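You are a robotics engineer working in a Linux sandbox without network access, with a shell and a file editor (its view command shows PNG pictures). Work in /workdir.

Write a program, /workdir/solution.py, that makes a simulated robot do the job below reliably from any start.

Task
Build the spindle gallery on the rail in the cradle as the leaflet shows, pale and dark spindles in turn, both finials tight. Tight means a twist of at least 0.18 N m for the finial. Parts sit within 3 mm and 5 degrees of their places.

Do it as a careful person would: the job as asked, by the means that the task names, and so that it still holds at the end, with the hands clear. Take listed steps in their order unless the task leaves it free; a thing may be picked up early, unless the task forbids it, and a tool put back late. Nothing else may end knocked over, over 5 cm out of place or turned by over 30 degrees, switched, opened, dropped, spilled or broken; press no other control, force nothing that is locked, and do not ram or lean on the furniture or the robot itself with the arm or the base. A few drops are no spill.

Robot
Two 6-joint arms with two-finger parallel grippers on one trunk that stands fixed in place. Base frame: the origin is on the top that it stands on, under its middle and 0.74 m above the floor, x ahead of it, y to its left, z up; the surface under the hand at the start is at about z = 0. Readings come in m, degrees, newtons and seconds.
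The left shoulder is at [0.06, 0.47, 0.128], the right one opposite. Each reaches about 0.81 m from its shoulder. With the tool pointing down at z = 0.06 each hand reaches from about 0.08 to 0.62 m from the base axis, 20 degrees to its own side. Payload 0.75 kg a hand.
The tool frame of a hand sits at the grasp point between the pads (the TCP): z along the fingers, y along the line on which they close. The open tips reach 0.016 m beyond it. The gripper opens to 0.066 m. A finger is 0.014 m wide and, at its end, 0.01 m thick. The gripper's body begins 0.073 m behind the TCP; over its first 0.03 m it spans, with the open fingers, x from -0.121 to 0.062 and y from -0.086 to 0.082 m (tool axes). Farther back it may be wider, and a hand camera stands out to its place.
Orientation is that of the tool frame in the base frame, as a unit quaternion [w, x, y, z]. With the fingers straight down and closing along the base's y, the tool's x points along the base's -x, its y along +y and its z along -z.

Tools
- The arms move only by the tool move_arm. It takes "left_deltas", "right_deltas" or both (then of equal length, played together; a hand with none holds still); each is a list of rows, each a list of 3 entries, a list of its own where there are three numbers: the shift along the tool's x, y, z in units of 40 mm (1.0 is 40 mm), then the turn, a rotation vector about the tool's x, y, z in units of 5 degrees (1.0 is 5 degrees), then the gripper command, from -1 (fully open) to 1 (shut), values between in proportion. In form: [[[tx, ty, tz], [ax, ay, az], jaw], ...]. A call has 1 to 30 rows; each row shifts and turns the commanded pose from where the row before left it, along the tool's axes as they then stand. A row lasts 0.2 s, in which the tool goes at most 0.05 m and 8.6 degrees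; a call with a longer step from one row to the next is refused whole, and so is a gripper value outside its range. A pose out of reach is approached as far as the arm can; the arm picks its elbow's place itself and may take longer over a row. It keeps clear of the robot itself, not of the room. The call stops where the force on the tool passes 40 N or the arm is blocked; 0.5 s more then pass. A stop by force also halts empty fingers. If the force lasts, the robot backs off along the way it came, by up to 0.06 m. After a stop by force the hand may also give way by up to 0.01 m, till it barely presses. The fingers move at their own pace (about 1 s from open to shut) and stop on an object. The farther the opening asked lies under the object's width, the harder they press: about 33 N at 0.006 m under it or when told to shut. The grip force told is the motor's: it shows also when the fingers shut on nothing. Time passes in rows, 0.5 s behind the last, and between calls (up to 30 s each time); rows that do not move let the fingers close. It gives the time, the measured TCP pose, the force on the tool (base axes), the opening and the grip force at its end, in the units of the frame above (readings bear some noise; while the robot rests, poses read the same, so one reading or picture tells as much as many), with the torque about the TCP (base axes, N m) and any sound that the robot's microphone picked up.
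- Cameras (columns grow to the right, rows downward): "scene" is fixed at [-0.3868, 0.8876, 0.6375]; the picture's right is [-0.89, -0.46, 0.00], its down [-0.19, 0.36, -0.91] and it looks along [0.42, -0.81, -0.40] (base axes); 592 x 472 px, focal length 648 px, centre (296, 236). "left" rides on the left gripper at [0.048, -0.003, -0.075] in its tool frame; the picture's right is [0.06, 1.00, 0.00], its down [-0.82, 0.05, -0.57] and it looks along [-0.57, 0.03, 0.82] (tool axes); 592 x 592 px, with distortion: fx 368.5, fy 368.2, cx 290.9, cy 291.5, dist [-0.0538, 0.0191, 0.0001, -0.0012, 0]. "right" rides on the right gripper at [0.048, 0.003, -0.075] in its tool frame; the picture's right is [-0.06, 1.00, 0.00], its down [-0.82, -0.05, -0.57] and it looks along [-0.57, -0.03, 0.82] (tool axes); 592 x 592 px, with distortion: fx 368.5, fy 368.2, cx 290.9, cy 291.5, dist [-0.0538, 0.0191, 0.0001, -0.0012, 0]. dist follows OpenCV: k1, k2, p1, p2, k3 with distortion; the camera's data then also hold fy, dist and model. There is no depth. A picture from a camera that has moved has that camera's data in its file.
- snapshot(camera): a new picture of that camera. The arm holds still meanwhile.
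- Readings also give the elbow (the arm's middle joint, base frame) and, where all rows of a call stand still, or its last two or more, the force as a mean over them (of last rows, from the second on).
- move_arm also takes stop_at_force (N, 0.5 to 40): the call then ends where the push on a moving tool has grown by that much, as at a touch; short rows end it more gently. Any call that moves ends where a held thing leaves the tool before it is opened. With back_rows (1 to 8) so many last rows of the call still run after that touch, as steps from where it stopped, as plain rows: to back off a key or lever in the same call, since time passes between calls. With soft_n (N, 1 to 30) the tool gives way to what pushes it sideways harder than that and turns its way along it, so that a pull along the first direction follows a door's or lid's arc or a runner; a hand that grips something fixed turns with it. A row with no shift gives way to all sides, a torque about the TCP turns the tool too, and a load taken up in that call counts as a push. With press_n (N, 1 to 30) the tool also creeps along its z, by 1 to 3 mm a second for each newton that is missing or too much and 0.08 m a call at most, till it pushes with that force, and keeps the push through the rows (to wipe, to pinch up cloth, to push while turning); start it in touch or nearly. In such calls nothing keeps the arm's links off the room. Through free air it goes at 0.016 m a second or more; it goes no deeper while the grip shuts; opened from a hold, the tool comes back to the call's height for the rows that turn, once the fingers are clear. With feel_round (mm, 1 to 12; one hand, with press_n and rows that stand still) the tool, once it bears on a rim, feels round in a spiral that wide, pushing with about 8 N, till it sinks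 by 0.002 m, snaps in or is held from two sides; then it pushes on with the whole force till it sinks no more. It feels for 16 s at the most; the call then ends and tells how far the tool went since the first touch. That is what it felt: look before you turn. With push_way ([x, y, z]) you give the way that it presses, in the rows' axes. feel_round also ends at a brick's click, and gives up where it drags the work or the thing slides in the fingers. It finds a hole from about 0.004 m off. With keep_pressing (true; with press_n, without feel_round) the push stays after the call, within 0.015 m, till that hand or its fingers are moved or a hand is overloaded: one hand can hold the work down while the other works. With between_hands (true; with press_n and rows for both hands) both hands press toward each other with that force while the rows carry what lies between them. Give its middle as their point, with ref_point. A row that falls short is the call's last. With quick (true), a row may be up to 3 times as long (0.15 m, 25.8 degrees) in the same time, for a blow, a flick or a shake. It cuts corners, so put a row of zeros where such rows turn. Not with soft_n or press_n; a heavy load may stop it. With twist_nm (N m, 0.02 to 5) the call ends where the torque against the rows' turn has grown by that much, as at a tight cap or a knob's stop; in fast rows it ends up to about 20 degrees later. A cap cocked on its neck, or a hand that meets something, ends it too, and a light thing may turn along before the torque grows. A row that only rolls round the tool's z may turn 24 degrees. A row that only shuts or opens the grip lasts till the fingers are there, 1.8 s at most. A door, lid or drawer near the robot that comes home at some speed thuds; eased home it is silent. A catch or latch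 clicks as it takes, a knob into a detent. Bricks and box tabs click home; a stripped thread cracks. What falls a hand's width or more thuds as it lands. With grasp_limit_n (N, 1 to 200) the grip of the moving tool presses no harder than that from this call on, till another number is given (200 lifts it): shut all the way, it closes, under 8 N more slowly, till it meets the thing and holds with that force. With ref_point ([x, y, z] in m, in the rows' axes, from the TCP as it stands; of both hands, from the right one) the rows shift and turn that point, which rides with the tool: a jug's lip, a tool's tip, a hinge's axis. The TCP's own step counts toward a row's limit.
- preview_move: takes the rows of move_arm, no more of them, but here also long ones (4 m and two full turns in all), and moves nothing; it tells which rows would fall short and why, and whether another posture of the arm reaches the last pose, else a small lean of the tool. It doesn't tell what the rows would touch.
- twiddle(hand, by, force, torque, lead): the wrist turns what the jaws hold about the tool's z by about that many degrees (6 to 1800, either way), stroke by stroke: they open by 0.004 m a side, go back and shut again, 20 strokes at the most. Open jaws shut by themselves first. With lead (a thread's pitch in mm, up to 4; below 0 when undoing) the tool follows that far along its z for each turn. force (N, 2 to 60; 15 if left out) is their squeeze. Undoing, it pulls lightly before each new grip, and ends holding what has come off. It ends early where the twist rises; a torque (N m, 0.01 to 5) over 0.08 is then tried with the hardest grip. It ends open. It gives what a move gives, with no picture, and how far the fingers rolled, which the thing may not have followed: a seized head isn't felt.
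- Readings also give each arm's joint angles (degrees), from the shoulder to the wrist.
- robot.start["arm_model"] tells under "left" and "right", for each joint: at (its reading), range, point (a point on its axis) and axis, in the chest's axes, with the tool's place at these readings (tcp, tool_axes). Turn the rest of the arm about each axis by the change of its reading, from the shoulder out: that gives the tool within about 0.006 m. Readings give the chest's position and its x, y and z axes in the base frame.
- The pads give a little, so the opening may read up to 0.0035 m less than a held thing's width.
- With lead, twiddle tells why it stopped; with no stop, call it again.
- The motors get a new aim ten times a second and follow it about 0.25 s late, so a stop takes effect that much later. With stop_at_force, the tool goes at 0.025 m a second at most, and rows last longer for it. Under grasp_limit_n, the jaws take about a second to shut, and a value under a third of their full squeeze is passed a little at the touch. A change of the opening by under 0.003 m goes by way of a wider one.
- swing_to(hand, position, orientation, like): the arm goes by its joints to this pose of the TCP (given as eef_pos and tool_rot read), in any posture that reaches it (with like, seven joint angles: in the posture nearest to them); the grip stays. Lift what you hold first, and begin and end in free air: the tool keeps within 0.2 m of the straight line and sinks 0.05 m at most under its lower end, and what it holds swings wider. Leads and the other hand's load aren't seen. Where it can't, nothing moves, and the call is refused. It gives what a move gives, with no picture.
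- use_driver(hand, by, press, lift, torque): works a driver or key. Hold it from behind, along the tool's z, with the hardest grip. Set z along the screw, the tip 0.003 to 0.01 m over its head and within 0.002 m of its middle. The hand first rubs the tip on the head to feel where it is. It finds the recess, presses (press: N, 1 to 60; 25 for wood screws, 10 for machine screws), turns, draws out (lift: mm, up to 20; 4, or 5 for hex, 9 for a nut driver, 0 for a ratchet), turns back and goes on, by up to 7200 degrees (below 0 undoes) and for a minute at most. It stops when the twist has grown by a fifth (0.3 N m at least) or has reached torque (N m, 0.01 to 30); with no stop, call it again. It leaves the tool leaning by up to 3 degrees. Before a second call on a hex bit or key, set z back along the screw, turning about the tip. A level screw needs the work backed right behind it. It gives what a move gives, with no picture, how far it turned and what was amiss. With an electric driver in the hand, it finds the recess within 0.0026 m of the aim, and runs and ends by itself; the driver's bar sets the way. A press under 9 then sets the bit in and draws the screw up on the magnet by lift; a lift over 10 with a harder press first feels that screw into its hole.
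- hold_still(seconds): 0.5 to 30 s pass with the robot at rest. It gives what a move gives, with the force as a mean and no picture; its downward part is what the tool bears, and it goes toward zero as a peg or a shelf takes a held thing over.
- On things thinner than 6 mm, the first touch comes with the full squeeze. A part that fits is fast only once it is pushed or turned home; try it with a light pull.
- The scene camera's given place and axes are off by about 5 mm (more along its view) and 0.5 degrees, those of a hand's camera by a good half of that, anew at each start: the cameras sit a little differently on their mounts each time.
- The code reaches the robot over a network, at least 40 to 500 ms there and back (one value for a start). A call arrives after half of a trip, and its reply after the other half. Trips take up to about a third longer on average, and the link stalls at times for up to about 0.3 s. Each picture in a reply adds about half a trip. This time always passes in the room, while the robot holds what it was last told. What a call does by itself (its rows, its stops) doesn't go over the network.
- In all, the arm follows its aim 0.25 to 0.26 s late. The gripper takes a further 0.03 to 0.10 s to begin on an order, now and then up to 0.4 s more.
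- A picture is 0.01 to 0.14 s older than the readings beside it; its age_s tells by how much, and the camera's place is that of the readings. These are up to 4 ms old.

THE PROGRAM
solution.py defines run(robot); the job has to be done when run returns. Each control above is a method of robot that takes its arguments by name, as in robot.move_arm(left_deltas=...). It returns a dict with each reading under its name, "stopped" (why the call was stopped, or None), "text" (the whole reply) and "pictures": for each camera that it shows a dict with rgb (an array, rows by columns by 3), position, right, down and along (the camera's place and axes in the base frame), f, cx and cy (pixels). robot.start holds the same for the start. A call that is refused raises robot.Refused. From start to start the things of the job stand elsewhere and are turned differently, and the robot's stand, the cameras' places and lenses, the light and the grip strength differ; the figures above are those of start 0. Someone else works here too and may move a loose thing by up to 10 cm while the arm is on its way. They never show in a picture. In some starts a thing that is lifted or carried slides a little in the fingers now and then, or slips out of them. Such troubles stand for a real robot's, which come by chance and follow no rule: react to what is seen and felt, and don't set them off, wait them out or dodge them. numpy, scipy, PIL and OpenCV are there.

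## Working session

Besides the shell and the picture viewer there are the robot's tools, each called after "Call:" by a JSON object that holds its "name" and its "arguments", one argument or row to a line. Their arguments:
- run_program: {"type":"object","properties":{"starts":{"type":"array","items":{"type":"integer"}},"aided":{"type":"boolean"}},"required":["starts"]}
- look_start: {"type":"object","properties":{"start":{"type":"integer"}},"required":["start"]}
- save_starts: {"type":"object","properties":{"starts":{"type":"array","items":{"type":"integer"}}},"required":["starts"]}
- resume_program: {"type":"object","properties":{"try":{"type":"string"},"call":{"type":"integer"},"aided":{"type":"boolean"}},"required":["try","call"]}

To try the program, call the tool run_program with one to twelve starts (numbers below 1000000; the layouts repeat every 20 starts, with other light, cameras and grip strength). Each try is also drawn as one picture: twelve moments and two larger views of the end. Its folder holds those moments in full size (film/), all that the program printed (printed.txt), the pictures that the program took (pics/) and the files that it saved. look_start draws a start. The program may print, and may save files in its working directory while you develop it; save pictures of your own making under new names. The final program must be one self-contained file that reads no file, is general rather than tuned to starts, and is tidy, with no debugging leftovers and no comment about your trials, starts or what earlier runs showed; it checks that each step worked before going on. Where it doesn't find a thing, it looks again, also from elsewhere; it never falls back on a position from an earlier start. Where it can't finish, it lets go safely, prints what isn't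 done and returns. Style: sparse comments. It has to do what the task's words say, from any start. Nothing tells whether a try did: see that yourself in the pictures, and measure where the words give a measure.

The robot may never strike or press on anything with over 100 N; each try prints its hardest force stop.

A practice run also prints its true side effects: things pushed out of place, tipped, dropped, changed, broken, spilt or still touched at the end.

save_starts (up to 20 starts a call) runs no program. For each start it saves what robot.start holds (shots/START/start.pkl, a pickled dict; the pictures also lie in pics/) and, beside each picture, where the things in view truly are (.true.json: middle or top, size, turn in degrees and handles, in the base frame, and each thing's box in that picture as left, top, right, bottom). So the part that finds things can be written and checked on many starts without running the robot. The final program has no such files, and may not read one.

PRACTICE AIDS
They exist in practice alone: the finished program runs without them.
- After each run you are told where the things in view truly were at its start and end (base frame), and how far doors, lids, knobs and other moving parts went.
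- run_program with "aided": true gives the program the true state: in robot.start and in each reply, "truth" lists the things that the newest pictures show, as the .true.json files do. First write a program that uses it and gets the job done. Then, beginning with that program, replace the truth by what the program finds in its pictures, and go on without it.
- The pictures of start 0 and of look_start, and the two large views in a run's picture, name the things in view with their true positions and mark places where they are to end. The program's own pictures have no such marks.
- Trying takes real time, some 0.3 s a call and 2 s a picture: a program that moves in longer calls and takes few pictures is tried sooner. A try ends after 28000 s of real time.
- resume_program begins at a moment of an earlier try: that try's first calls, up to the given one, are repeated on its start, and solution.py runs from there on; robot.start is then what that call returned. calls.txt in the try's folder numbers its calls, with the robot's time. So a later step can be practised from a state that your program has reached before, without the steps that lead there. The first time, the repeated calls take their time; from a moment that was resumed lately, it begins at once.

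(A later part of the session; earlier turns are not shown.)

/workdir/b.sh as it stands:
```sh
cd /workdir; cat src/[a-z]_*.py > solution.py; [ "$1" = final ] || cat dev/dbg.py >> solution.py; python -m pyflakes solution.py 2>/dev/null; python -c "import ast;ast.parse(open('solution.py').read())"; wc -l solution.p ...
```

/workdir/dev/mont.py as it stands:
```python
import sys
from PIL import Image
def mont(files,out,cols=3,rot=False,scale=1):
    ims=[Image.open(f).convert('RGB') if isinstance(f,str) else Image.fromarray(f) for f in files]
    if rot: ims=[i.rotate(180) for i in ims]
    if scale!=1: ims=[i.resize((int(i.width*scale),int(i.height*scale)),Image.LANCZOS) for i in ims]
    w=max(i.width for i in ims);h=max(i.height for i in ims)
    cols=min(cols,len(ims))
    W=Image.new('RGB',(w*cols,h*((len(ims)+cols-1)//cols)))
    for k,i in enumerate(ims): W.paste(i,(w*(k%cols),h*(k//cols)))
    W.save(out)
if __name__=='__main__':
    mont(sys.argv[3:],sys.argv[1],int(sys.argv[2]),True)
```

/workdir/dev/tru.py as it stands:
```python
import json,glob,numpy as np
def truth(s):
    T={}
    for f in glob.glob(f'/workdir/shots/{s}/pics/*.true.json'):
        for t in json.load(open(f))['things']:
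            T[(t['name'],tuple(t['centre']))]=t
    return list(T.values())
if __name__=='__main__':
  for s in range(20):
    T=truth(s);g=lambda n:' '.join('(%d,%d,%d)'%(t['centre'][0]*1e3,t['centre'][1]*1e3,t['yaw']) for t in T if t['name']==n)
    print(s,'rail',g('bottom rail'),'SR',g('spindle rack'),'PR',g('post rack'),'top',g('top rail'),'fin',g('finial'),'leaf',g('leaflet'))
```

```bash
cd /workdir; cat src/f_plan.py src/g_job.py dev/dbg.py dev/u.py
```

```text
# ---------------------------------------------------------------- room to move


def solid(x, y, z, hx, hy, hz, radius=0, rx=0):
    """A box, rounded out by radius, with points along its edges."""
    half = np.array([hx, hy, hz], float)
    points = []
    for k in range(3):
        for corner in block(hx, hy, -hz, hz):
            line = np.tile(corner, (min(int(half[k] / 4) + 2, 40), 1))
            line[:, k] = np.linspace(-half[k], half[k], len(line))
            points.append(line)
    return pose(x, y, z, rx), half, radius, np.unique(np.vstack(points), axis=0)


SPINDLE_SOLIDS = [solid(0, 0, 0, 0, 0, 21, 7), solid(0, 0, 0, 0, 0, 34, 4)]
SOLIDS = {
    "rail": [solid(0, 0, 9, 172, 34, 9), solid(0, 0, 22, 150, 17, 5)],
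    "spindle rack": [solid(0, 0, 10, 75, 48, 9)],
    "post rack": [solid(0, 0, 10, 65, 28, 9)],
    "top rail": [solid(0, 0, 0, 150, 12, 8)],
    "leaflet": [solid(0, 67, 132, 214, 0, 148, 3, -26.8), solid(0, 163, 132, 214, 0, 136, 3, 12.5)],
    "post": [solid(0, 0, -7, 11, 11, 28), solid(0, 0, 0, 0, 0, 45, 3)],
    "spindle": SPINDLE_SOLIDS, "pale": SPINDLE_SOLIDS, "dark": SPINDLE_SOLIDS,
    "finial": [solid(0, 0, 0, 0, 0, 4, 14)],
}
ROBOT_SOLIDS = [solid(0, 0, 30, 0, 0, 20, 55), solid(-70, 0, 300, 60, 0, 300, 40),
                *[solid(60, y, 90, 0, 0, 70, 60) for y in (-470, 470)],
                *[solid(60, y, 0, 70, 70, 10, 5) for y in (-470, 470)]]
FINGER_SLICES = ((17, 2, 8, 0, 8), (2, -13, 13, 1.5, 13), (-13, -30, 18, 3, 19), (-30, -50, 24, 4.5, 26),
                 (-50, -73, 32, 6, 29))


@lru_cache(None)
def hand_solids(width):
    fingers = [solid(0, s * (width + y0 + y1) / 2, (z0 + z1) / 2, hx, (y1 - y0) / 2, (z0 - z1) / 2)
               for z0, z1, hx, y0, y1 in FINGER_SLICES for s in (-1, 1)]
    return fingers + [solid(0, 0, -95, 42, max(74, width / 2 + 53), 22, 2), solid(48, 0, -83, 14, 15, 12, 2),
                      solid(-81, 0, -113, 41, 30, 37, 2), solid(0, 0, -190, 0, 0, 50, 50)]


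class Crowd:
    """Solids that keep their places to one another."""

    def __init__(self, placed):
        solids = [(T @ S, half, radius, points) for T, group in placed for S, half, radius, points in group]
        self.frames = np.array([inv(s[0]) for s in solids])
        self.half, self.radius = np.array([s[1] for s in solids]), np.array([s[2] for s in solids])
        self.points = np.vstack([apply(s[0], s[3]) for s in solids])
        self.padding = np.concatenate([np.full(len(s[3]), s[2]) for s in solids])

    def distance(self, points, padding):
        local = points @ self.frames[:, :3, :3].transpose(0, 2, 1) + self.frames[:, None, :3, 3]
        outside = norm(np.maximum(abs(local) - self.half[:, None], 0), axis=-1)
        return (outside - self.radius[:, None] - padding).min(initial=200)

    def gap(self, other, T):
        """The least distance to another crowd that stands at T; none if that one reaches into the table."""
        points = apply(T, other.points)
        if (points[:, 2] - other.padding).min() < 0:
            return 0
        near = norm(self.points - T[:3, 3], axis=1) < 250
        return min(self.distance(points, other.padding),
                   other.distance(apply(inv(T), self.points[near]), self.padding[near]))


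def obstacles(world, but=None):
    return Crowd([(np.eye(4), ROBOT_SOLIDS)] + [(t.place, SOLIDS[t.kind]) for t in world.things
                                                if t.known and not t.held and t is not but])


# For each part: its width, the opening to reach round it, the height of the grip on it, the step of its symmetry.
GRIPS = {"post": (22, 42, 0, 90), "pale": (14, 30, 2, 15), "dark": (14, 30, 2, 15),
         "top rail": (24, 46, 2, 180), "finial": (28, 48, 0, 15)}
TILTS = (0, 10, 15, 20, 25, 30, 35, 40, 45)


def grasp(kind, tilt, roll=0):
    """The tool in the part's frame, leaning by tilt with its camera side low."""
    return pose(z=GRIPS[kind][2]) @ pose(rx=roll) @ pose(ry=-tilt) @ DOWN @ pose(x=-1, z=-11)


def variants(kind, T):
    """The poses in which a part looks the same as at T."""
    same = [T @ pose(rz=yaw) for yaw in range(0, 360, GRIPS[kind][3])]
    return same + [S @ pose(rx=180) for S in same] if kind in ("pale", "dark") and lean(T) > 45 else same


def strain(side, T, room, hand, rise):
    """What speaks against bringing the tool down to T from rise above it."""
    if not (reachable(side, T, 582) and reachable(side, pose(z=rise) @ T)):
        return np.inf
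    gap = room.gap(hand, T)
    if gap > 0.5:
        gap = min(gap, *(room.gap(hand, pose(z=z) @ T) for z in (12, 25, 45)))
    if gap <= 0.5:
        return np.inf
    q = joints(side, T)
    return (30 / (1 + gap) + max(stretch(side, T) - 555, 0) / 8 + max(35 - q[4], 0) / 6
            + (q[5] / 100) ** 2 + (q[3] / 60) ** 2)


def best_variant(side, kind, T, G, room, width, rise):
    hand = Crowd([(np.eye(4), hand_solids(width))])
    return min(((strain(side, V @ G, room, hand, rise), V) for V in variants(kind, T)), key=lambda c: c[0])


def plan(world, parts, goal, leans, start=None):
    """The cheapest (cost, side, part, its pose, grasp, its pose at the goal) that brings one of the parts to goal."""
    kind = parts[0].kind
    width, opening = GRIPS[kind][:2]
    rooms = {part: obstacles(world, but=part) for part in parts}
    best = (np.inf,)
    for tilt, roll in leans:
        G, cost = grasp(kind, tilt, roll), abs(tilt) / 5 + abs(roll) / 2
        for side in SHOULDER:
            if cost >= best[0]:
                continue
            there, end = best_variant(side, kind, goal, G, rooms[parts[0]], width + 8, 30)
            for part in parts if cost + there < best[0] else ():
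                here, begin = best_variant(side, kind, part.place if start is None else start, G, rooms[part], opening, 40)
                if cost + there + here < best[0]:
                    best = cost + there + here, side, part, begin, G, end
    return best if best[0] < np.inf else None


# ---------------------------------------------------------------- the job

LOOKOUTS = ((170, 140, 0), (280, 160, 0), (270, 340, 0), (80, 250, 0), (140, 260, -90), (200, 10, 0),
            (380, 280, 0), (330, 450, 0), (170, 400, -60))
# For each part: how far its foot lies below its middle, and how far it sinks from the first touch to its seat.
FOOT = {"post": (49, 14), "pale": (38, 10), "dark": (38, 10), "top rail": (8, 27), "finial": (18, 11)}


class Trouble(Exception):
    pass


class Job:
    def __init__(self, robot):
        self.robot, self.world = robot, World()
        self.arms = {side: Arm(robot, self.world, side) for side in SHOULDER}
        self.rail, self.spindle_rack, self.post_rack, self.top, self.leaflet = (
            Thing(self.world, kind) for kind in ("rail", "spindle rack", "post rack", "top rail", "leaflet"))
        self.posts = [Thing(self.world, "post") for _ in POST_PLACES]
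        self.spindles = [Thing(self.world, "spindle") for _ in SPINDLE_PLACES]
        self.finials = [Thing(self.world, "finial") for _ in range(2)]
        for rack, parts, places in ((self.post_rack, self.posts, POST_PLACES),
                                    (self.spindle_rack, self.spindles, SPINDLE_PLACES)):
            for part, T in zip(parts, places):
                part.put(rack, T, IN_HOLE)
        self.views, self.busy = [], None

    # Moving about

    def load(self, arm):
        return next((t for t in self.world.things if t.parent is arm), None)

    def travel(self, arm, goal):
        """Up, across at the lowest height that is clear, and down."""
        if self.busy not in (arm, None):
            self.park(self.busy)
        self.busy, part = arm, self.load(arm)
        hand = Crowd([(np.eye(4), hand_solids(round(arm.width)))] + ([(part.local, SOLIDS[part.kind])] if part else []))
        room, here, routes = obstacles(self.world), arm.place, []
        for z in np.arange(max(here[2, 3], goal[2, 3]), 345, 20):
            A, B = (within_reach(arm.side, pose(z=z - T[2, 3]) @ T) for T in (here, goal))
            routes.append((min(room.gap(hand, T) for T in path(arm.side, A, B, 20)), A, B))
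            if routes[-1][0] > 15:
                break
        _, A, B = max(routes, key=lambda r: r[0], default=(0, here, goal))
        legs = [T for T, end in ((A, here), (B, goal)) if norm(T - end) > 1]
        if not arm.move(*legs, goal, step=30 if part else 40):
            raise Trouble("the arm was stopped on its way")

    def park(self, arm):
        self.busy = None
        self.travel(arm, pose(300, SHOULDER[arm.side][1], 290) @ DOWN)
        self.busy = None

    # Finding things

    def lookout(self, side, index):
        arm, sign = self.arms[side], 1 if side == "left" else -1
        x, y, yaw = LOOKOUTS[index]
        if arm.width < 64 and not self.load(arm):
            arm.grip(FULL_OPENING)
        self.travel(arm, pose(x, sign * y, 300, rz=sign * yaw) @ DOWN)
        view = arm.look()
        if arm.width > 64:
            self.world.calibrate(view)
        self.anchor(view)
        self.views.append(view)

    def anchor(self, view):
        self.arms[view.side].advance(view.q)
        view.camera = self.arms[view.side].camera(view)
        if self.rail.known and self.world.in_sight(view, self.rail) > 150:
            self.world.observe(view, self.rail, least=0.7)

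    def locate(self, thing):
        """Searches the pictures at hand for a thing and checks what it finds against its outline."""
        height, patches, z = PATTERNS[thing.kind]
        turns = {"leaflet": 360, "finial": 1}.get(thing.kind, 180)
        thing.lose()
        for score, T in self.world.search(self.views, height, patches, turns=turns):
            if score < 0.5:
                break
            thing.put(None, T @ pose(z=z), ON_TABLE)
            if thing.kind == "leaflet":
                return True
            for view in sorted(self.views, key=lambda v: -self.world.in_sight(v, thing))[:2]:
                self.arms[view.side].advance(view.q)
                if (self.world.observe(view, thing, least=0.7, widest=10) or 0) >= 0.7:
                    return True
            thing.lose()
        return False

    def find(self, thing, near):
        """Looks from one place after another, the nearest first."""
        spots = [(side, i) for side in SHOULDER for i in range(len(LOOKOUTS))]
        spots.sort(key=lambda s: np.hypot(LOOKOUTS[s[1]][0] + 40 - near[0],
                                          LOOKOUTS[s[1]][1] * (1 if s[0] == "left" else -1) - near[1]))
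        for spot in spots:
            self.lookout(*spot)
            if self.locate(thing):
                return
        raise Trouble(f"the {thing.kind} is nowhere to be seen")

    def survey(self):
        for arm in self.arms.values():
            arm.move(pose(z=max(290 - arm.place[2, 3], 5)) @ arm.place)
        self.park(self.arms["left"])
        for side in ("right", "left"):
            for index in (3, 2, 1, 0):
                self.lookout(side, index)
        if not self.locate(self.rail):
            self.find(self.rail, MAP_MIDDLE)
        for view in sorted(self.views, key=lambda v: -self.world.in_sight(v, self.rail)) * 2:
            self.anchor(view)
        for thing in (self.leaflet, self.spindle_rack, self.post_rack, self.top, *self.finials):
            if not self.locate(thing):
                self.find(thing, MAP_MIDDLE)
        self.sort_spindles()

    def sort_spindles(self):
        """Tells the rack's places apart: three dark spindles, four pale ones and an empty hole."""
        arm, rack, tones = self.arms["left"], self.spindle_rack, [[] for _ in self.spindles]
        for dx, dy in ((-20, 0), (10, 40), (10, -40), (-50, 0)):
            self.travel(arm, pose(rack.place[0, 3] + dx, rack.place[1, 3] + dy, 250) @ DOWN)
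            view = arm.look()
            self.see(view, rack)
            to_camera = inv(view.camera)
            order = sorted(range(len(self.spindles)), key=lambda i: -norm((to_camera @ self.spindles[i].place)[:3, 3]))
            bodies = moved(to_camera @ rack.place, SHAPES[rack.kind][1:2])
            for i in order:
                bodies += moved(to_camera @ self.spindles[i].place, [("hole", [lathe((3, -28))]), ("pale", SPINDLE[:3])])
            hidden = [(None, pieces) for _, pieces in moved(inv(arm.mount), finger_bodies(view.width))]
            light = np.log(view.image + 10).mean(-1)
            labels = view.paint(bodies + hidden)[0]
            wood = np.median(light[labels == 1])
            for k, i in enumerate(order):
                hole = view.paint(bodies[:2 * k + 2] + [(None, [])] + bodies[2 * k + 3:] + hidden)[0] == 2 * k + 2
                body = labels == 2 * k + 3
                if hole.sum() > 12 and body.sum() > 60:
                    tones[i].append((np.median(light[body]) - wood, np.median(light[hole]) - wood))
            if all(tones):
                body, hole = np.array([np.mean(t, 0) for t in tones]).T
                order = np.argsort(body)
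                rest = order[3:][np.argsort(hole[order[3:]])]
                print("sort", body.round(2), hole.round(2))
                if body[order[3]] - body[order[2]] > 0.2 and hole[rest[1]] - hole[rest[0]] > 0.15:
                    for i, spindle in enumerate(self.spindles):
                        spindle.kind = "dark" if i in order[:3] else "pale"
                    self.spindles.pop(rest[0]).lose()
                    return
        raise Trouble("the spindles cannot be told apart")

    def see(self, view, thing):
        """Brings a loose thing's place up to date."""
        thing.loosen((1.5, 1.5, 0, 0, 0, 0.7))
        share = self.world.observe(view, thing)
        if share is None or share < 0.6:
            raise Trouble(f"the {thing.kind} is not where it was")

    # Handling parts

    def pick(self, arm, part, begin, G):
        width, opening = GRIPS[part.kind][:2]
        support = part.parent or part
        G = inv(part.place) @ begin @ G
        self.travel(arm, pose(z=max(145 - (part.place @ G)[2, 3], 60)) @ part.place @ G)
        arm.grip(opening)
        for height in (35, 12, 0):
            self.see(arm.look(), support)
            arm.move(pose(z=height) @ part.place @ G, step=15)
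        for _ in range(3):
            self.see(arm.look(), support)
            off = unpose(inv(part.place @ G) @ arm.place)
            if norm(off[:2]) < 1.5 and abs(off[2]) < 2:
                break
            arm.move(part.place @ G)
        arm.grip(0)
        if abs(arm.width + 1 - width) > 2.5:
            raise Trouble(f"the fingers missed the {part.kind}")
        local = inv(arm.place) @ part.place
        local[1, 3] = 0
        part.put(arm, local, (1.5, 1, 1.5, 2, 3, 2 if GRIPS[part.kind][3] > 15 else 0.1))
        arm.move(pose(z=16) @ arm.place, step=8)
        arm.move(pose(z=35) @ arm.place, step=15)
        self.check_hold(arm.look(), part)

    def check_hold(self, view, part):
        part.loosen((0.2, 0.05, 0.2, 0.1, 0.4, 0.05))
        share = self.world.observe(view, part, least=0.55)
        if share is None or share < 0.55:
            raise Trouble(f"the {part.kind} has moved in the fingers")

    def offset(self, arm, part, seat):
        """Takes a picture; gives the place of the held part's foot over its seat, and its turn from there."""
        view = arm.look()
        self.check_hold(view, part)
        self.world.observe(view, self.rail)
        foot = pose(z=-FOOT[part.kind][0])
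        return unpose(inv(self.rail.place @ seat @ foot) @ part.place @ foot)

    def fit(self, arm, part, end):
        seat, depth = inv(self.rail.place) @ end, FOOT[part.kind][1]

        def tool(height):
            return self.rail.place @ seat @ pose(z=height) @ inv(part.local)

        self.travel(arm, tool(depth + 22))
        for attempt in range(6):
            off = self.offset(arm, part, seat)
            for height in (9, 5, 4, 4, 4):
                arm.move(tool(depth + height), step=10)
                off = self.offset(arm, part, seat)
                print("  hover", off.round(1))
                if height < 9 and norm(off[:2]) < 0.7:
                    break
            arm.move(tool(depth + 1), tool(-4), step=1.5, stop_at_force=14)
            off = self.offset(arm, part, seat)
            print("  pushed", off.round(1))
            if off[2] < (1.2 if part.kind != "finial" else depth):
                return seat
            arm.move(tool(depth + 14), step=8)
        raise Trouble(f"the {part.kind} does not go into its seat")

    def let_go(self, arm, part, parent, T):
        arm.grip(GRIPS[part.kind][0] + 10)
        part.put(parent, T, IN_HOLE)
        arm.move(pose(z=50) @ arm.place, step=15)

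    def mount(self, parts, seat, leans):
        found = plan(self.world, parts, self.rail.place @ seat, leans)
        if not found:
            raise Trouble(f"no way to bring the {parts[0].kind} to its seat")
        cost, side, part, begin, G, end = found
        print(part.kind, side, round(cost, 1), "lean", round(180 - lean(G)), "yaws", round(heading(begin)), round(heading(end)))
        arm = self.arms[side]
        self.pick(arm, part, begin, G)
        seat = self.fit(arm, part, end)
        if part.kind == "finial":
            self.screw(arm, part, seat)
        self.let_go(arm, part, self.rail, seat)

    def screw(self, arm, part, seat):
        for _ in range(4):
            reply = self.robot.twiddle(hand=arm.side, by=1800, force=15, torque=0.25, lead=1.0)
            print(reply["text"].split("chest axes")[1][60:], reply[arm.side + "_eef_pos"])
            arm.read(reply)
            arm.resync()
            arm.look()
            if reply["stopped"]:
                break

    def loose(self, things, kind=None):
        return [t for t in things if t.parent is not self.rail and t.kind == (kind or t.kind)]

    def build(self):
        self.survey()
        leans = [(tilt, 0) for tilt in TILTS]
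        rightward = 1 if self.rail.place[1, 0] < 0 else -1
        for x in (-POST_X, POST_X):
            self.mount(self.loose(self.posts), pose(rightward * x, 0, 62), leans)
        for kind, places in (("pale", (90, 30, -30, -90)), ("dark", (60, 0, -60))):
            for x in places:
                self.mount(self.loose(self.spindles, kind), pose(rightward * x, 0, 55), leans)
        self.mount([self.top], pose(z=91), [(tilt, roll) for tilt in TILTS[:6] for roll in (0, -4, 4, -8, 8)])
        for x in (POST_X, -POST_X):
            self.mount(self.loose(self.finials), pose(rightward * x, 0, 117), [(0, 0)])


def run(robot):
    job = Job(robot)
    try:
        job.build()
    except Trouble as trouble:
        print("Not done:", trouble)


# ---- debug
import os, time, pickle, builtins
_T0=time.time();_LOG=open('dbg.txt','w');_N=[0];_CLK=[0]
def _p(*a):
    print_(*a,file=_LOG);_LOG.flush()
print_=builtins.print
def print(*a):
    _p('##',*a)
    if str(a[0]).startswith(('Not','!')): print_(*a)
np.set_printoptions(suppress=True,linewidth=200,precision=2)
_look=Arm.look
def look(self):
    v=_look(self);_N[0]+=1;v.n=_N[0];v.marks=None
    _p('look',v.n,self.side,'t',self.reply['clock'],'at',self.place[:3,3].round(1),'w',round(self.width,1))
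    if SAVE: pickle.dump((self.world.x,self.world.P,[(t.kind,getattr(t.parent,'side',None) or (t.parent and self.world.things.index(t.parent)),t.base) for t in self.world.things],v.q,v.width,self.side),open(f'st{v.n:03d}.pkl','wb'))
    return v
Arm.look=look
_fit=View.fit
def fit(self,M0,S,scene,widest=20):
    r=_fit(self,M0,S,scene,widest);x,S1,share,n=r
    self.last=(x,S,S1,share,n)
    if n>=12:
        P,N,st=self.outline(*scene(M0@pose(*x)))
        if len(P):
            uv=self.project(P);off,tr=self.edges(uv,N,st,2);ok=(tr>.5)&(abs(off)<1.2)
            if self.marks is None: self.marks=[]
            self.marks.append((uv,ok))
            im=cv2.resize(np.clip(self.image,0,255).astype(np.uint8),None,fx=2,fy=2,interpolation=cv2.INTER_LINEAR)
            for uv,ok in self.marks[-3:]:
                for u,o in zip(uv,ok): cv2.circle(im,(int((u[0]*2+.5)*16),int((u[1]*2+.5)*16)),18,(0,255,0) if o else (255,0,0),-1,cv2.LINE_AA,4)
            cv2.imwrite(f'v{self.n:03d}.jpg',im[::-1,::-1,::-1],[1,85])
    return r
View.fit=fit
_obs=World.observe
def observe(self,view,thing,**k):
    s=_obs(self,view,thing,**k);x,S,S1,share,n=view.last
    _p('   fit',view.n,thing.kind,'held' if thing.held else '',s if s is None else round(s,2),n,'step',x,'sd',np.sqrt(np.diag(S1)),*(['local',unpose(inv(DOWN)@thing.local)] if thing.held else []))
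    return s
World.observe=observe
_send=Arm.send
def send(self,commands,**o):
    r=_send(self,commands,**o)
    _p('   send',self.side[0],len(commands),o or '','->',self.place[:3,3].round(1),'F',self.reply[self.side+'_ft_force'],'w',round(self.width,1),(self.reply['stopped'] or '')[:130])
    return r
Arm.send=send
_loc=Job.locate
def locate(self,t):
    r=_loc(self,t);_p('locate',t.kind,r,*([t.place[:3,3].round(1),round(heading(t.place),1)] if r else []));return r
Job.locate=locate
_run=run
def run(robot):
    try: _run(robot)
    finally: print_('real',round(time.time()-_T0),'cpu',round(time.process_time()),'looks',_N[0])
SAVE=True
import os;os.environ['OMP_NUM_THREADS']='1';os.environ['OPENBLAS_NUM_THREADS']='1'
import glob,json,pickle,sys,time
sys.path.insert(0,'/workdir/dev')
for _f in sorted(glob.glob('/workdir/src/[a-z]_*.py')): exec(compile(open(_f).read(),_f,'exec'))
from mont import mont
from tru import truth
from PIL import Image
np.set_printoptions(suppress=True,linewidth=170,precision=2)
def loadpic(f):
    p=json.load(open(f[:-4]+'.json'));p['rgb']=np.array(Image.open(f).convert('RGB'));return p
def snaps(run):
    L=pickle.load(open(f'/workdir/runs/{run}/log.pkl','rb'))
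    return [(side,d) for w,side,d in L if w=='snap']
def canvas(v,k=2,gamma=1):
    return cv2.resize((255*(np.clip(v.image,0,255)/255)**gamma).astype(np.uint8),None,fx=k,fy=k,interpolation=cv2.INTER_CUBIC)
def dots(img,uv,col=(0,255,0),k=2):
    for u in uv:
        if np.abs(u).max()<3000: cv2.circle(img,(int((u[0]*k+(k-1)/2)*16),int((u[1]*k+(k-1)/2)*16)),14,col,-1,cv2.LINE_AA,4)
    return img
def placed(M,shape): return [(c,[apply(M,p) for p in ps]) for c,ps in shape]
```

```bash
cd /workdir; sh b.sh; cat dev/tru.py dev/pl.py dev/mont.py; ls runs shots | head -50
```

```text
1106 solution.py
import json,glob,numpy as np
def truth(s):
    T={}
    for f in glob.glob(f'/workdir/shots/{s}/pics/*.true.json'):
        for t in json.load(open(f))['things']:
            T[(t['name'],tuple(t['centre']))]=t
    return list(T.values())
if __name__=='__main__':
  for s in range(20):
    T=truth(s);g=lambda n:' '.join('(%d,%d,%d)'%(t['centre'][0]*1e3,t['centre'][1]*1e3,t['yaw']) for t in T if t['name']==n)
    print(s,'rail',g('bottom rail'),'SR',g('spindle rack'),'PR',g('post rack'),'top',g('top rail'),'fin',g('finial'),'leaf',g('leaflet'))
exec(open('dev/u.py').read())
def world(s,stage):
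    W=World();T=truth(s);P={}
    def add(kind,M,parent=None):
        t=Thing(W,kind);t.put(parent,M,IN_HOLE);P.setdefault(kind,[]).append(t);return t
    for t in T:
        c=np.array(t['centre'])*1e3;k={'bottom rail':'rail','corner post':'post','pale spindle':'pale','dark spindle':'dark'}.get(t['name'],t['name'])
        if k=='leaflet': add(k,pose(c[0],c[1],rz=t['yaw'])@pose(y=-96.5))
        else: add(k,pose(c[0],c[1],0 if k in('rail','post rack','spindle rack') else c[2],rz=t['yaw']))
    return W,P
if __name__=='__main__':
  for s in range(20):
    W,P=world(s,0);rail=P['rail'][0];t0=time.time();out=[];leans=[(t,0) for t in TILTS]
    seq=[('post',x,62,leans) for x in(-128,128)]+[('pale',x,55,leans) for x in(90,30,-30,-90)]+[('dark',x,55,leans) for x in(60,0,-60)]+[('top rail',0,91,[(tilt, roll) for tilt in TILTS[:6] for roll in (0, -4, 4, -8, 8)])]+[('finial',x,117,[(0,0)]) for x in(128,-128)]
    for k,x,z,L in seq:
        parts=[t for t in P.get(k,[]) if t.parent is None]
        if not parts: out.append('-');continue
        f=plan(W,parts,rail.place@pose(x,0,z),L)
        if f: out.append('%s%s%d/%.0f'%(k[:2],f[1][0].upper(),round(180-lean(f[4])),f[0]));f[2].put(rail,pose(x,0,z),IN_HOLE)
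        else: out.append(k[:2]+'NONE');parts[0].put(rail,pose(x,0,z),IN_HOLE)
    print(s,' '.join(out),round(time.time()-t0))
import sys
from PIL import Image
def mont(files,out,cols=3,rot=False,scale=1):
    ims=[Image.open(f).convert('RGB') if isinstance(f,str) else Image.fromarray(f) for f in files]
    if rot: ims=[i.rotate(180) for i in ims]
    if scale!=1: ims=[i.resize((int(i.width*scale),int(i.height*scale)),Image.LANCZOS) for i in ims]
    w=max(i.width for i in ims);h=max(i.height for i in ims)
    cols=min(cols,len(ims))
    W=Image.new('RGB',(w*cols,h*((len(ims)+cols-1)//cols)))
    for k,i in enumerate(ims): W.paste(i,(w*(k%cols),h*(k//cols)))
    W.save(out)
if __name__=='__main__':
    mont(sys.argv[3:],sys.argv[1],int(sys.argv[2]),True)
runs:
002_start1
003_start0
004_start0
005_start0
006_start1
006_start2
006_start3
007_start22
007_start24
007_start26
007_start27
007_start29
007_start30
007_start31
007_start32
007_start34
007_start35
007_start37
007_start39
008_start1

shots:
0
1
10
11
12
13
14
15
16
17
18
19
2
3
4
5
6
7
8
9
```

Call:
{"name": "run_program", "arguments": {
  "starts": [0,1]
}}

```text
start 0: the program ran to its end; ended at 189 s after 99 calls; force stops 0; side effects: gal spindle0 is still touched; picture: runs/009_start0/film.png
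truly, at the start (base frame, m): top rail middle [0.324, -0.176, 0.008], turned -102.0 degrees; pale spindle middle [0.158, 0.212, 0.047], turned -65.0 degrees; dark spindle middle [0.188, 0.147, 0.047], turned -65.0 degrees; pale spindle middle [0.173, 0.18, 0.047], turned -65.0 degrees; dark spindle middle [0.203, 0.114, 0.047], turned -65.0 degrees; pale spindle middle [0.239, 0.17, 0.047], turned -65.0 degrees; dark spindle middle [0.209, 0.236, 0.047], turned -65.0 degrees; pale spindle middle [0.224, 0.203, 0.047], turned -65.0 degrees; corner post middle [0.218, -0.329, 0.054], turned -125.0 degrees; corner post middle [0.177, -0.386, 0.054], turned -125.0 degrees; finial middle [0.057, -0.258, 0.018], turned 67.0 degrees; finial middle [0.124, -0.104, 0.018], turned -138.0 degrees; spindle rack middle [0.206, 0.175, 0.01], turned -65.0 degrees; leaflet middle [0.512, -0.12, 0.133], turned -90.0 degrees; bottom rail middle [0.24, -0.088, 0.018], turned -90.0 degrees; post rack middle [0.197, -0.357, 0.01], turned -125.0 degrees
truly, at the end (base frame, m): top rail middle [0.324, -0.176, 0.008], turned -102.0 degrees; pale spindle middle [0.158, 0.213, 0.099], turned -66.0 degrees; dark spindle middle [0.188, 0.148, 0.047], turned -66.0 degrees; pale spindle middle [0.173, 0.181, 0.047], turned -66.0 degrees; dark spindle middle [0.203, 0.115, 0.047], turned -66.0 degrees; pale spindle middle [0.239, 0.171, 0.047], turned -66.0 degrees; dark spindle middle [0.209, 0.236, 0.047], turned -66.0 degrees; pale spindle middle [0.224, 0.204, 0.047], turned -66.0 degrees; corner post middle [0.24, 0.039, 0.062], turned -90.0 degrees; corner post middle [0.24, -0.217, 0.062], turned -90.0 degrees; finial middle [0.057, -0.258, 0.018], turned 67.0 degrees; finial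 middle [0.124, -0.104, 0.018], turned -138.0 degrees; spindle rack middle [0.206, 0.176, 0.01], turned -66.0 degrees; post rack middle [0.197, -0.357, 0.01], turned -125.0 degrees; bottom rail middle [0.24, -0.088, 0.018], turned -90.0 degrees; leaflet middle [0.512, -0.12, 0.133], turned -90.0 degrees
Not done: the pale has moved in the fingers
real 290 cpu 40 looks 39

start 1: the program ran to its end; ended at 223 s after 124 calls; force stops 0; side effects: gal spindle2 is still touched; picture: runs/009_start1/film.png
truly, at the start (base frame, m): top rail middle [0.319, -0.037, 0.008], turned -91.0 degrees; pale spindle middle [0.203, 0.267, 0.047], turned -57.0 degrees; dark spindle middle [0.242, 0.207, 0.047], turned -57.0 degrees; pale spindle middle [0.222, 0.237, 0.047], turned -57.0 degrees; dark spindle middle [0.261, 0.177, 0.047], turned -57.0 degrees; pale spindle middle [0.289, 0.237, 0.047], turned -57.0 degrees; dark spindle middle [0.25, 0.298, 0.047], turned -57.0 degrees; pale spindle middle [0.269, 0.268, 0.047], turned -57.0 degrees; corner post middle [0.266, -0.328, 0.054], turned -94.0 degrees; corner post middle [0.261, -0.398, 0.054], turned -94.0 degrees; finial middle [0.351, -0.261, 0.018], turned -21.0 degrees; finial middle [0.38, -0.339, 0.018], turned 8.0 degrees; leaflet middle [0.492, -0.085, 0.133], turned -92.0 degrees; bottom rail middle [0.24, -0.088, 0.018], turned -90.0 degrees; spindle rack middle [0.255, 0.237, 0.01], turned -57.0 degrees; post rack middle [0.263, -0.363, 0.01], turned -94.0 degrees
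truly, at the end (base frame, m): top rail middle [0.319, -0.037, 0.008], turned -91.0 degrees; pale spindle middle [0.174, 0.006, 0.038], turned 99.0 degrees; dark spindle middle [0.241, 0.208, 0.047], turned -58.0 degrees; pale spindle middle [0.223, 0.238, 0.1], turned -57.0 degrees; dark spindle middle [0.26, 0.178, 0.047], turned -58.0 degrees; pale spindle middle [0.288, 0.238, 0.047], turned -58.0 degrees; dark spindle middle [0.25, 0.299, 0.047], turned -58.0 degrees; pale spindle middle [0.269, 0.269, 0.047], turned -58.0 degrees; corner post middle [0.24, 0.04, 0.062], turned -90.0 degrees; corner post middle [0.24, -0.216, 0.062], turned -90.0 degrees; finial middle [0.351, -0.261, 0.018], turned -21.0 degrees; finial middle [0.38, -0.339, 0.018], turned 8.0 degrees; spindle rack middle [0.255, 0.238, 0.01], turned -58.0 degrees; post rack middle [0.262, -0.364, 0.01], turned -95.0 degrees; bottom rail middle [0.24, -0.088, 0.018], turned -90.0 degrees; leaflet middle [0.492, -0.085, 0.133], turned -92.0 degrees
Not done: the pale has moved in the fingers
real 353 cpu 46 looks 49
```

```bash
cd /workdir; cut -c1-230 runs/009_start0/dbg.txt | tail -n +1 | awk 'NR<45 || NR>150'
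```

```text
   send l 4  -> [338.9 102.8 297.7] F [-6.3, 8.1, -6.1] w 66.2 
   send r 3  -> [ 443.8 -354.   296.4] F [-6.8, -2.1, -4.7] w 66.2 
   send l 13  -> [300.3 471.8 291.8] F [4.2, -0.4, 4.5] w 66.2 
   send r 13  -> [  79.7 -247.4  297.8] F [0.1, -2.9, -2.9] w 66.2 
look 1 right t 10.4 at [  78.7 -247.5  297.8] w 66.2
   send r 11  -> [ 270.9 -338.2  300.2] F [-3.6, -2.1, -3.4] w 66.2 
look 2 right t 14.1 at [ 270.7 -338.6  300.4] w 66.2
   send r 6  -> [ 280.1 -162.6  299.7] F [-2.8, -5.5, -4.2] w 66.2 
look 3 right t 16.8 at [ 279.8 -162.5  300.1] w 66.2
   send r 4  -> [ 171.2 -140.8  302.3] F [3.1, 5.9, 4.6] w 66.2 
look 4 right t 19.1 at [ 170.3 -140.8  302. ] w 66.2
   send r 14  -> [ 300.3 -468.6  292.6] F [5.1, 0.6, 4.1] w 66.2 
   send l 16  -> [ 76.8 248.6 300.2] F [0.0, 4.1, -3.9] w 66.2 
look 5 left t 27.4 at [ 77.9 248.5 300.3] w 66.2
   send l 10  -> [270.6 340.2 299.9] F [-3.0, 1.8, -3.7] w 66.2 
look 6 left t 30.8 at [272.5 340.7 300.3] w 66.2
   send l 6  -> [280.2 161.3 299.3] F [-3.8, 5.4, -4.7] w 66.2 
look 7 left t 33.6 at [281.  161.2 299.5] w 66.2
   send l 4  -> [170.  139.6 301.5] F [1.7, -5.8, 3.2] w 66.2 
look 8 left t 35.8 at [169.5 140.  301. ] w 66.2
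   fit 4 rail  0.98 575 step [-6.6   2.84  2.17 -1.97 -0.99 -2.38] sd [0.28 0.31 0.73 0.6  0.38 0.13]
locate rail True [233.8 -90.1  -0. ] 86.0
   fit 4 rail  0.98 574 step [-0.02 -0.23  0.22 -0.06 -0.04  0.03] sd [0.24 0.25 0.55 0.43 0.28 0.09]
   fit 3 rail  0.86 527 step [10.05 -1.65  0.55  0.06 -0.15  0.07] sd [0.2  0.19 0.54 0.4  0.22 0.06]
   fit 8 rail  0.99 405 step [ 17.13 -28.16 -10.21  -2.22  -2.1    1.46] sd [0.5  0.4  0.99 0.52 0.33 0.14]
   fit 2 rail  0.87 301 step [ 0.41 -2.69  0.31 -0.03 -0.01 -0.13] sd [0.36 0.28 0.95 0.45 0.23 0.14]
   fit 7 rail  0.77 263 step [-3.    1.09  1.27  0.19  0.11  0.12] sd [0.42 0.28 0.92 0.47 0.29 0.12]
   fit 1 rail  1.0 204 step [-2.51 -1.94 -1.96 -0.11  0.35  0.05] sd [0.32 0.81 1.29 0.26 0.28 0.21]
   fit 4 rail  0.98 575 step [ 0.66  1.78  0.73  0.05 -0.14  0.05] sd [0.26 0.22 0.61 0.26 0.18 0.08]
   fit 3 rail  0.86 526 step [ 0.82  0.07 -0.07  0.04 -0.06  0.02] sd [0.2  0.15 0.5  0.28 0.16 0.06]
   fit 8 rail  0.99 406 step [ 0.61 -1.16 -1.32 -0.13 -0.15 -0.03] sd [0.44 0.35 0.92 0.36 0.25 0.12]
   fit 2 rail  0.87 301 step [-0.26 -1.34 -0.07 -0.01  0.04 -0.12] sd [0.34 0.25 0.88 0.33 0.19 0.13]
   fit 7 rail  0.78 264 step [-1.48  1.04  1.13  0.06  0.12  0.05] sd [0.38 0.24 0.89 0.37 0.24 0.12]
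   fit 1 rail  1.0 204 step [-0.49 -1.1  -0.99 -0.12  0.14  0.07] sd [0.31 0.77 1.23 0.22 0.24 0.2 ]
locate leaflet True [ 420. -125.    0.] -92.0
   fit 8 spindle rack  0.68 118 step [-0.75 -2.32  2.62  0.33  0.16 -2.11] sd [0.17 0.27 0.7  0.46 0.62 0.17]
   fit 5 spindle rack  0.66 100 step [-0.55 -2.48  1.12  0.06 -0.17 -2.03] sd [0.43 0.47 1.32 0.51 0.41 0.24]
   fit 5 spindle rack  0.09 86 step [-17.14   5.3    0.14   0.03   0.03   3.12] sd [1.14 0.6  3.17 0.71 0.6  0.94]
   fit 8 spindle rack  0.04 92 step [ 9.85 14.91 -0.01  0.02 -0.01 18.74] sd [1.37 4.04 2.49 0.69 0.64 8.14]
   fit 5 spindle rack  0.47 109 step [-0.35  1.38 -0.37  0.16  0.11  0.09] sd [0.75 0.59 3.05 0.62 0.57 0.32]
   fit 8 spindle rack  0.38 104 step [-0.56  1.91 -0.42  0.02  0.5  -0.08] sd [0.48 0.65 2.65 0.74 0.56 0.29]
locate spindle rack False
   send l 14  -> [301.6 471.1 290.7] F [4.8, -0.7, 3.3] w 66.2 
   send r 16  -> [193.6 -30.  295.9] F [-2.4, -9.5, -5.7] w 66.2 
   send r 1  -> [ 235.9 -218.8   90.1] F [0.2, -0.3, 2.0] w 21.2 
look 31 right t 145.6 at [ 235.8 -218.7   90.4] w 21.2
   fit 31 post held 0.7 172 step [-0.26  0.01 -0.1   0.01  0.58 -0.03] sd [0.11 0.05 0.15 0.1  0.19 0.18] local [  0.48   0.01 -10.43   0.16   1.36   0.03]
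   fit 31 rail  0.85 451 step [ 0.06  0.03 -0.02  0.01  0.02 -0.01] sd [0.09 0.1  0.16 0.15 0.08 0.03]
##   hover [-0.9 -0.3 17.9 -0.   0.4 -0.3]
   send r 1  -> [ 235.6 -218.1   91.7] F [2.1, 4.3, -0.3] w 21.2 
look 32 right t 147.5 at [ 235.9 -217.9   91.9] w 21.2
   fit 32 post held 0.7 172 step [ 0.19 -0.01  0.12 -0.04 -0.47 -0.03] sd [0.11 0.05 0.15 0.1  0.17 0.17] local [  0.65   0.01 -10.32   0.13   0.9    0.01]
   fit 32 rail  0.83 480 step [ 0.09 -0.17 -0.03 -0.01  0.01  0.  ] sd [0.1  0.1  0.16 0.14 0.07 0.03]
##   hover [ 1.1 -0.3 19.6 -0.2 -0.7 -0.2]
   send r 1  -> [ 235.5 -218.6   90.1] F [-2.0, -3.6, -1.1] w 21.2 
look 33 right t 149.3 at [ 235.6 -218.6   90.3] w 21.2
   fit 33 post held 0.7 172 step [-0.21  0.01 -0.12  0.    0.53 -0.02] sd [0.11 0.05 0.14 0.1  0.18 0.17] local [  0.46   0.01 -10.42   0.13   1.41  -0.01]
   fit 33 rail  0.87 440 step [-0.07  0.15 -0.04  0.02  0.   -0.  ] sd [0.09 0.09 0.16 0.14 0.07 0.03]
##   hover [-1.  -0.1 17.8 -0.   0.7  0.3]
   send r 19 {'stop_at_force': 14} -> [ 236.2 -218.1   71.4] F [0.4, 1.4, 1.9] w 21.2 stopped in row 19 (right hand): the force on the tool changed by as much as was asked; the commanded pose now lies on the row's li
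look 34 right t 155.1 at [ 236.  -218.2   71.2] w 21.2
   fit 34 post held 0.73 173 step [ 0.1  -0.    0.15  0.08 -0.03 -0.03] sd [0.11 0.05 0.15 0.09 0.16 0.16] local [  0.56   0.01 -10.29   0.19   1.38  -0.04]
   fit 34 rail  0.86 516 step [ 0.88 -0.09 -0.29  0.01 -0.03 -0.01] sd [0.06 0.09 0.18 0.14 0.07 0.04]
##   pushed [-0.5 -0.  -0.7  0.2 -0.  -0. ]
   send r 1  -> [ 235.7 -219.6   71.4] F [1.4, 1.2, 0.0] w 32.0 
   send r 4  -> [ 235.2 -220.   126.5] F [0.0, 0.2, -3.1] w 32.0 
## pale left 13.9 lean 35 yaws -36 -76
   send r 16  -> [ 301.6 -469.9  287.5] F [-4.5, 1.7, -3.5] w 32.0 
   send l 21  -> [153.1 215.7 147.2] F [-0.5, 0.0, 2.2] w 66.2 
   send l 1  -> [153.6 215.5 145.8] F [0.1, 0.1, 1.4] w 30.0 
look 35 left t 176.5 at [153.5 216.1 146.3] w 30.0
   fit 35 spindle rack  0.88 523 step [-1.1  -3.93 -0.21 -0.25 -0.18  0.68] sd [0.18 0.14 0.22 0.15 0.14 0.13]
   send l 5  -> [156.4 212.1  93.6] F [-1.1, 0.4, 2.1] w 30.0 
look 36 left t 179.2 at [156.6 212.6  93.6] w 30.0
   fit 36 spindle rack  0.93 449 step [-0.56 -1.24  0.47 -0.19  0.03  0.16] sd [0.11 0.1  0.17 0.11 0.11 0.09]
   send l 2  -> [157.  213.3  70.5] F [-0.5, -0.2, 3.4] w 30.0 
look 37 left t 181.4 at [157.  213.7  69.9] w 30.0
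   fit 37 spindle rack  0.89 365 step [-0.24 -0.56 -0.14 -0.11  0.01  0.  ] sd [0.11 0.12 0.22 0.1  0.13 0.07]
   send l 1  -> [156.8 213.9  59.8] F [0.0, -0.5, 2.9] w 30.0 
look 38 left t 183.3 at [156.5 213.8  59.3] w 30.0
   fit 38 spindle rack  0.89 341 step [-0.08  0.09  0.11 -0.04  0.05  0.01] sd [0.11 0.13 0.21 0.1  0.12 0.08]
   send l 1  -> [156.6 214.2  58.7] F [-0.3, -0.1, 4.9] w 12.7 
   send l 3  -> [156.7 214.3  75.9] F [0.8, -2.2, -4.3] w 12.7 
   send l 3  -> [155.7 214.2 110.2] F [0.5, -0.5, -3.5] w 12.7 
look 39 left t 188.4 at [156.  214.3 110.8] w 12.7
   fit 39 pale held 0.38 34 step [-1.95  1.82 -0.04 -0.67 -0.66  0.  ] sd [1.2  0.62 0.51 1.27 2.56 0.14] local [ -1.56   0.   -13.28  45.26  12.3  143.87]
## Not done: the pale has moved in the fingers
```

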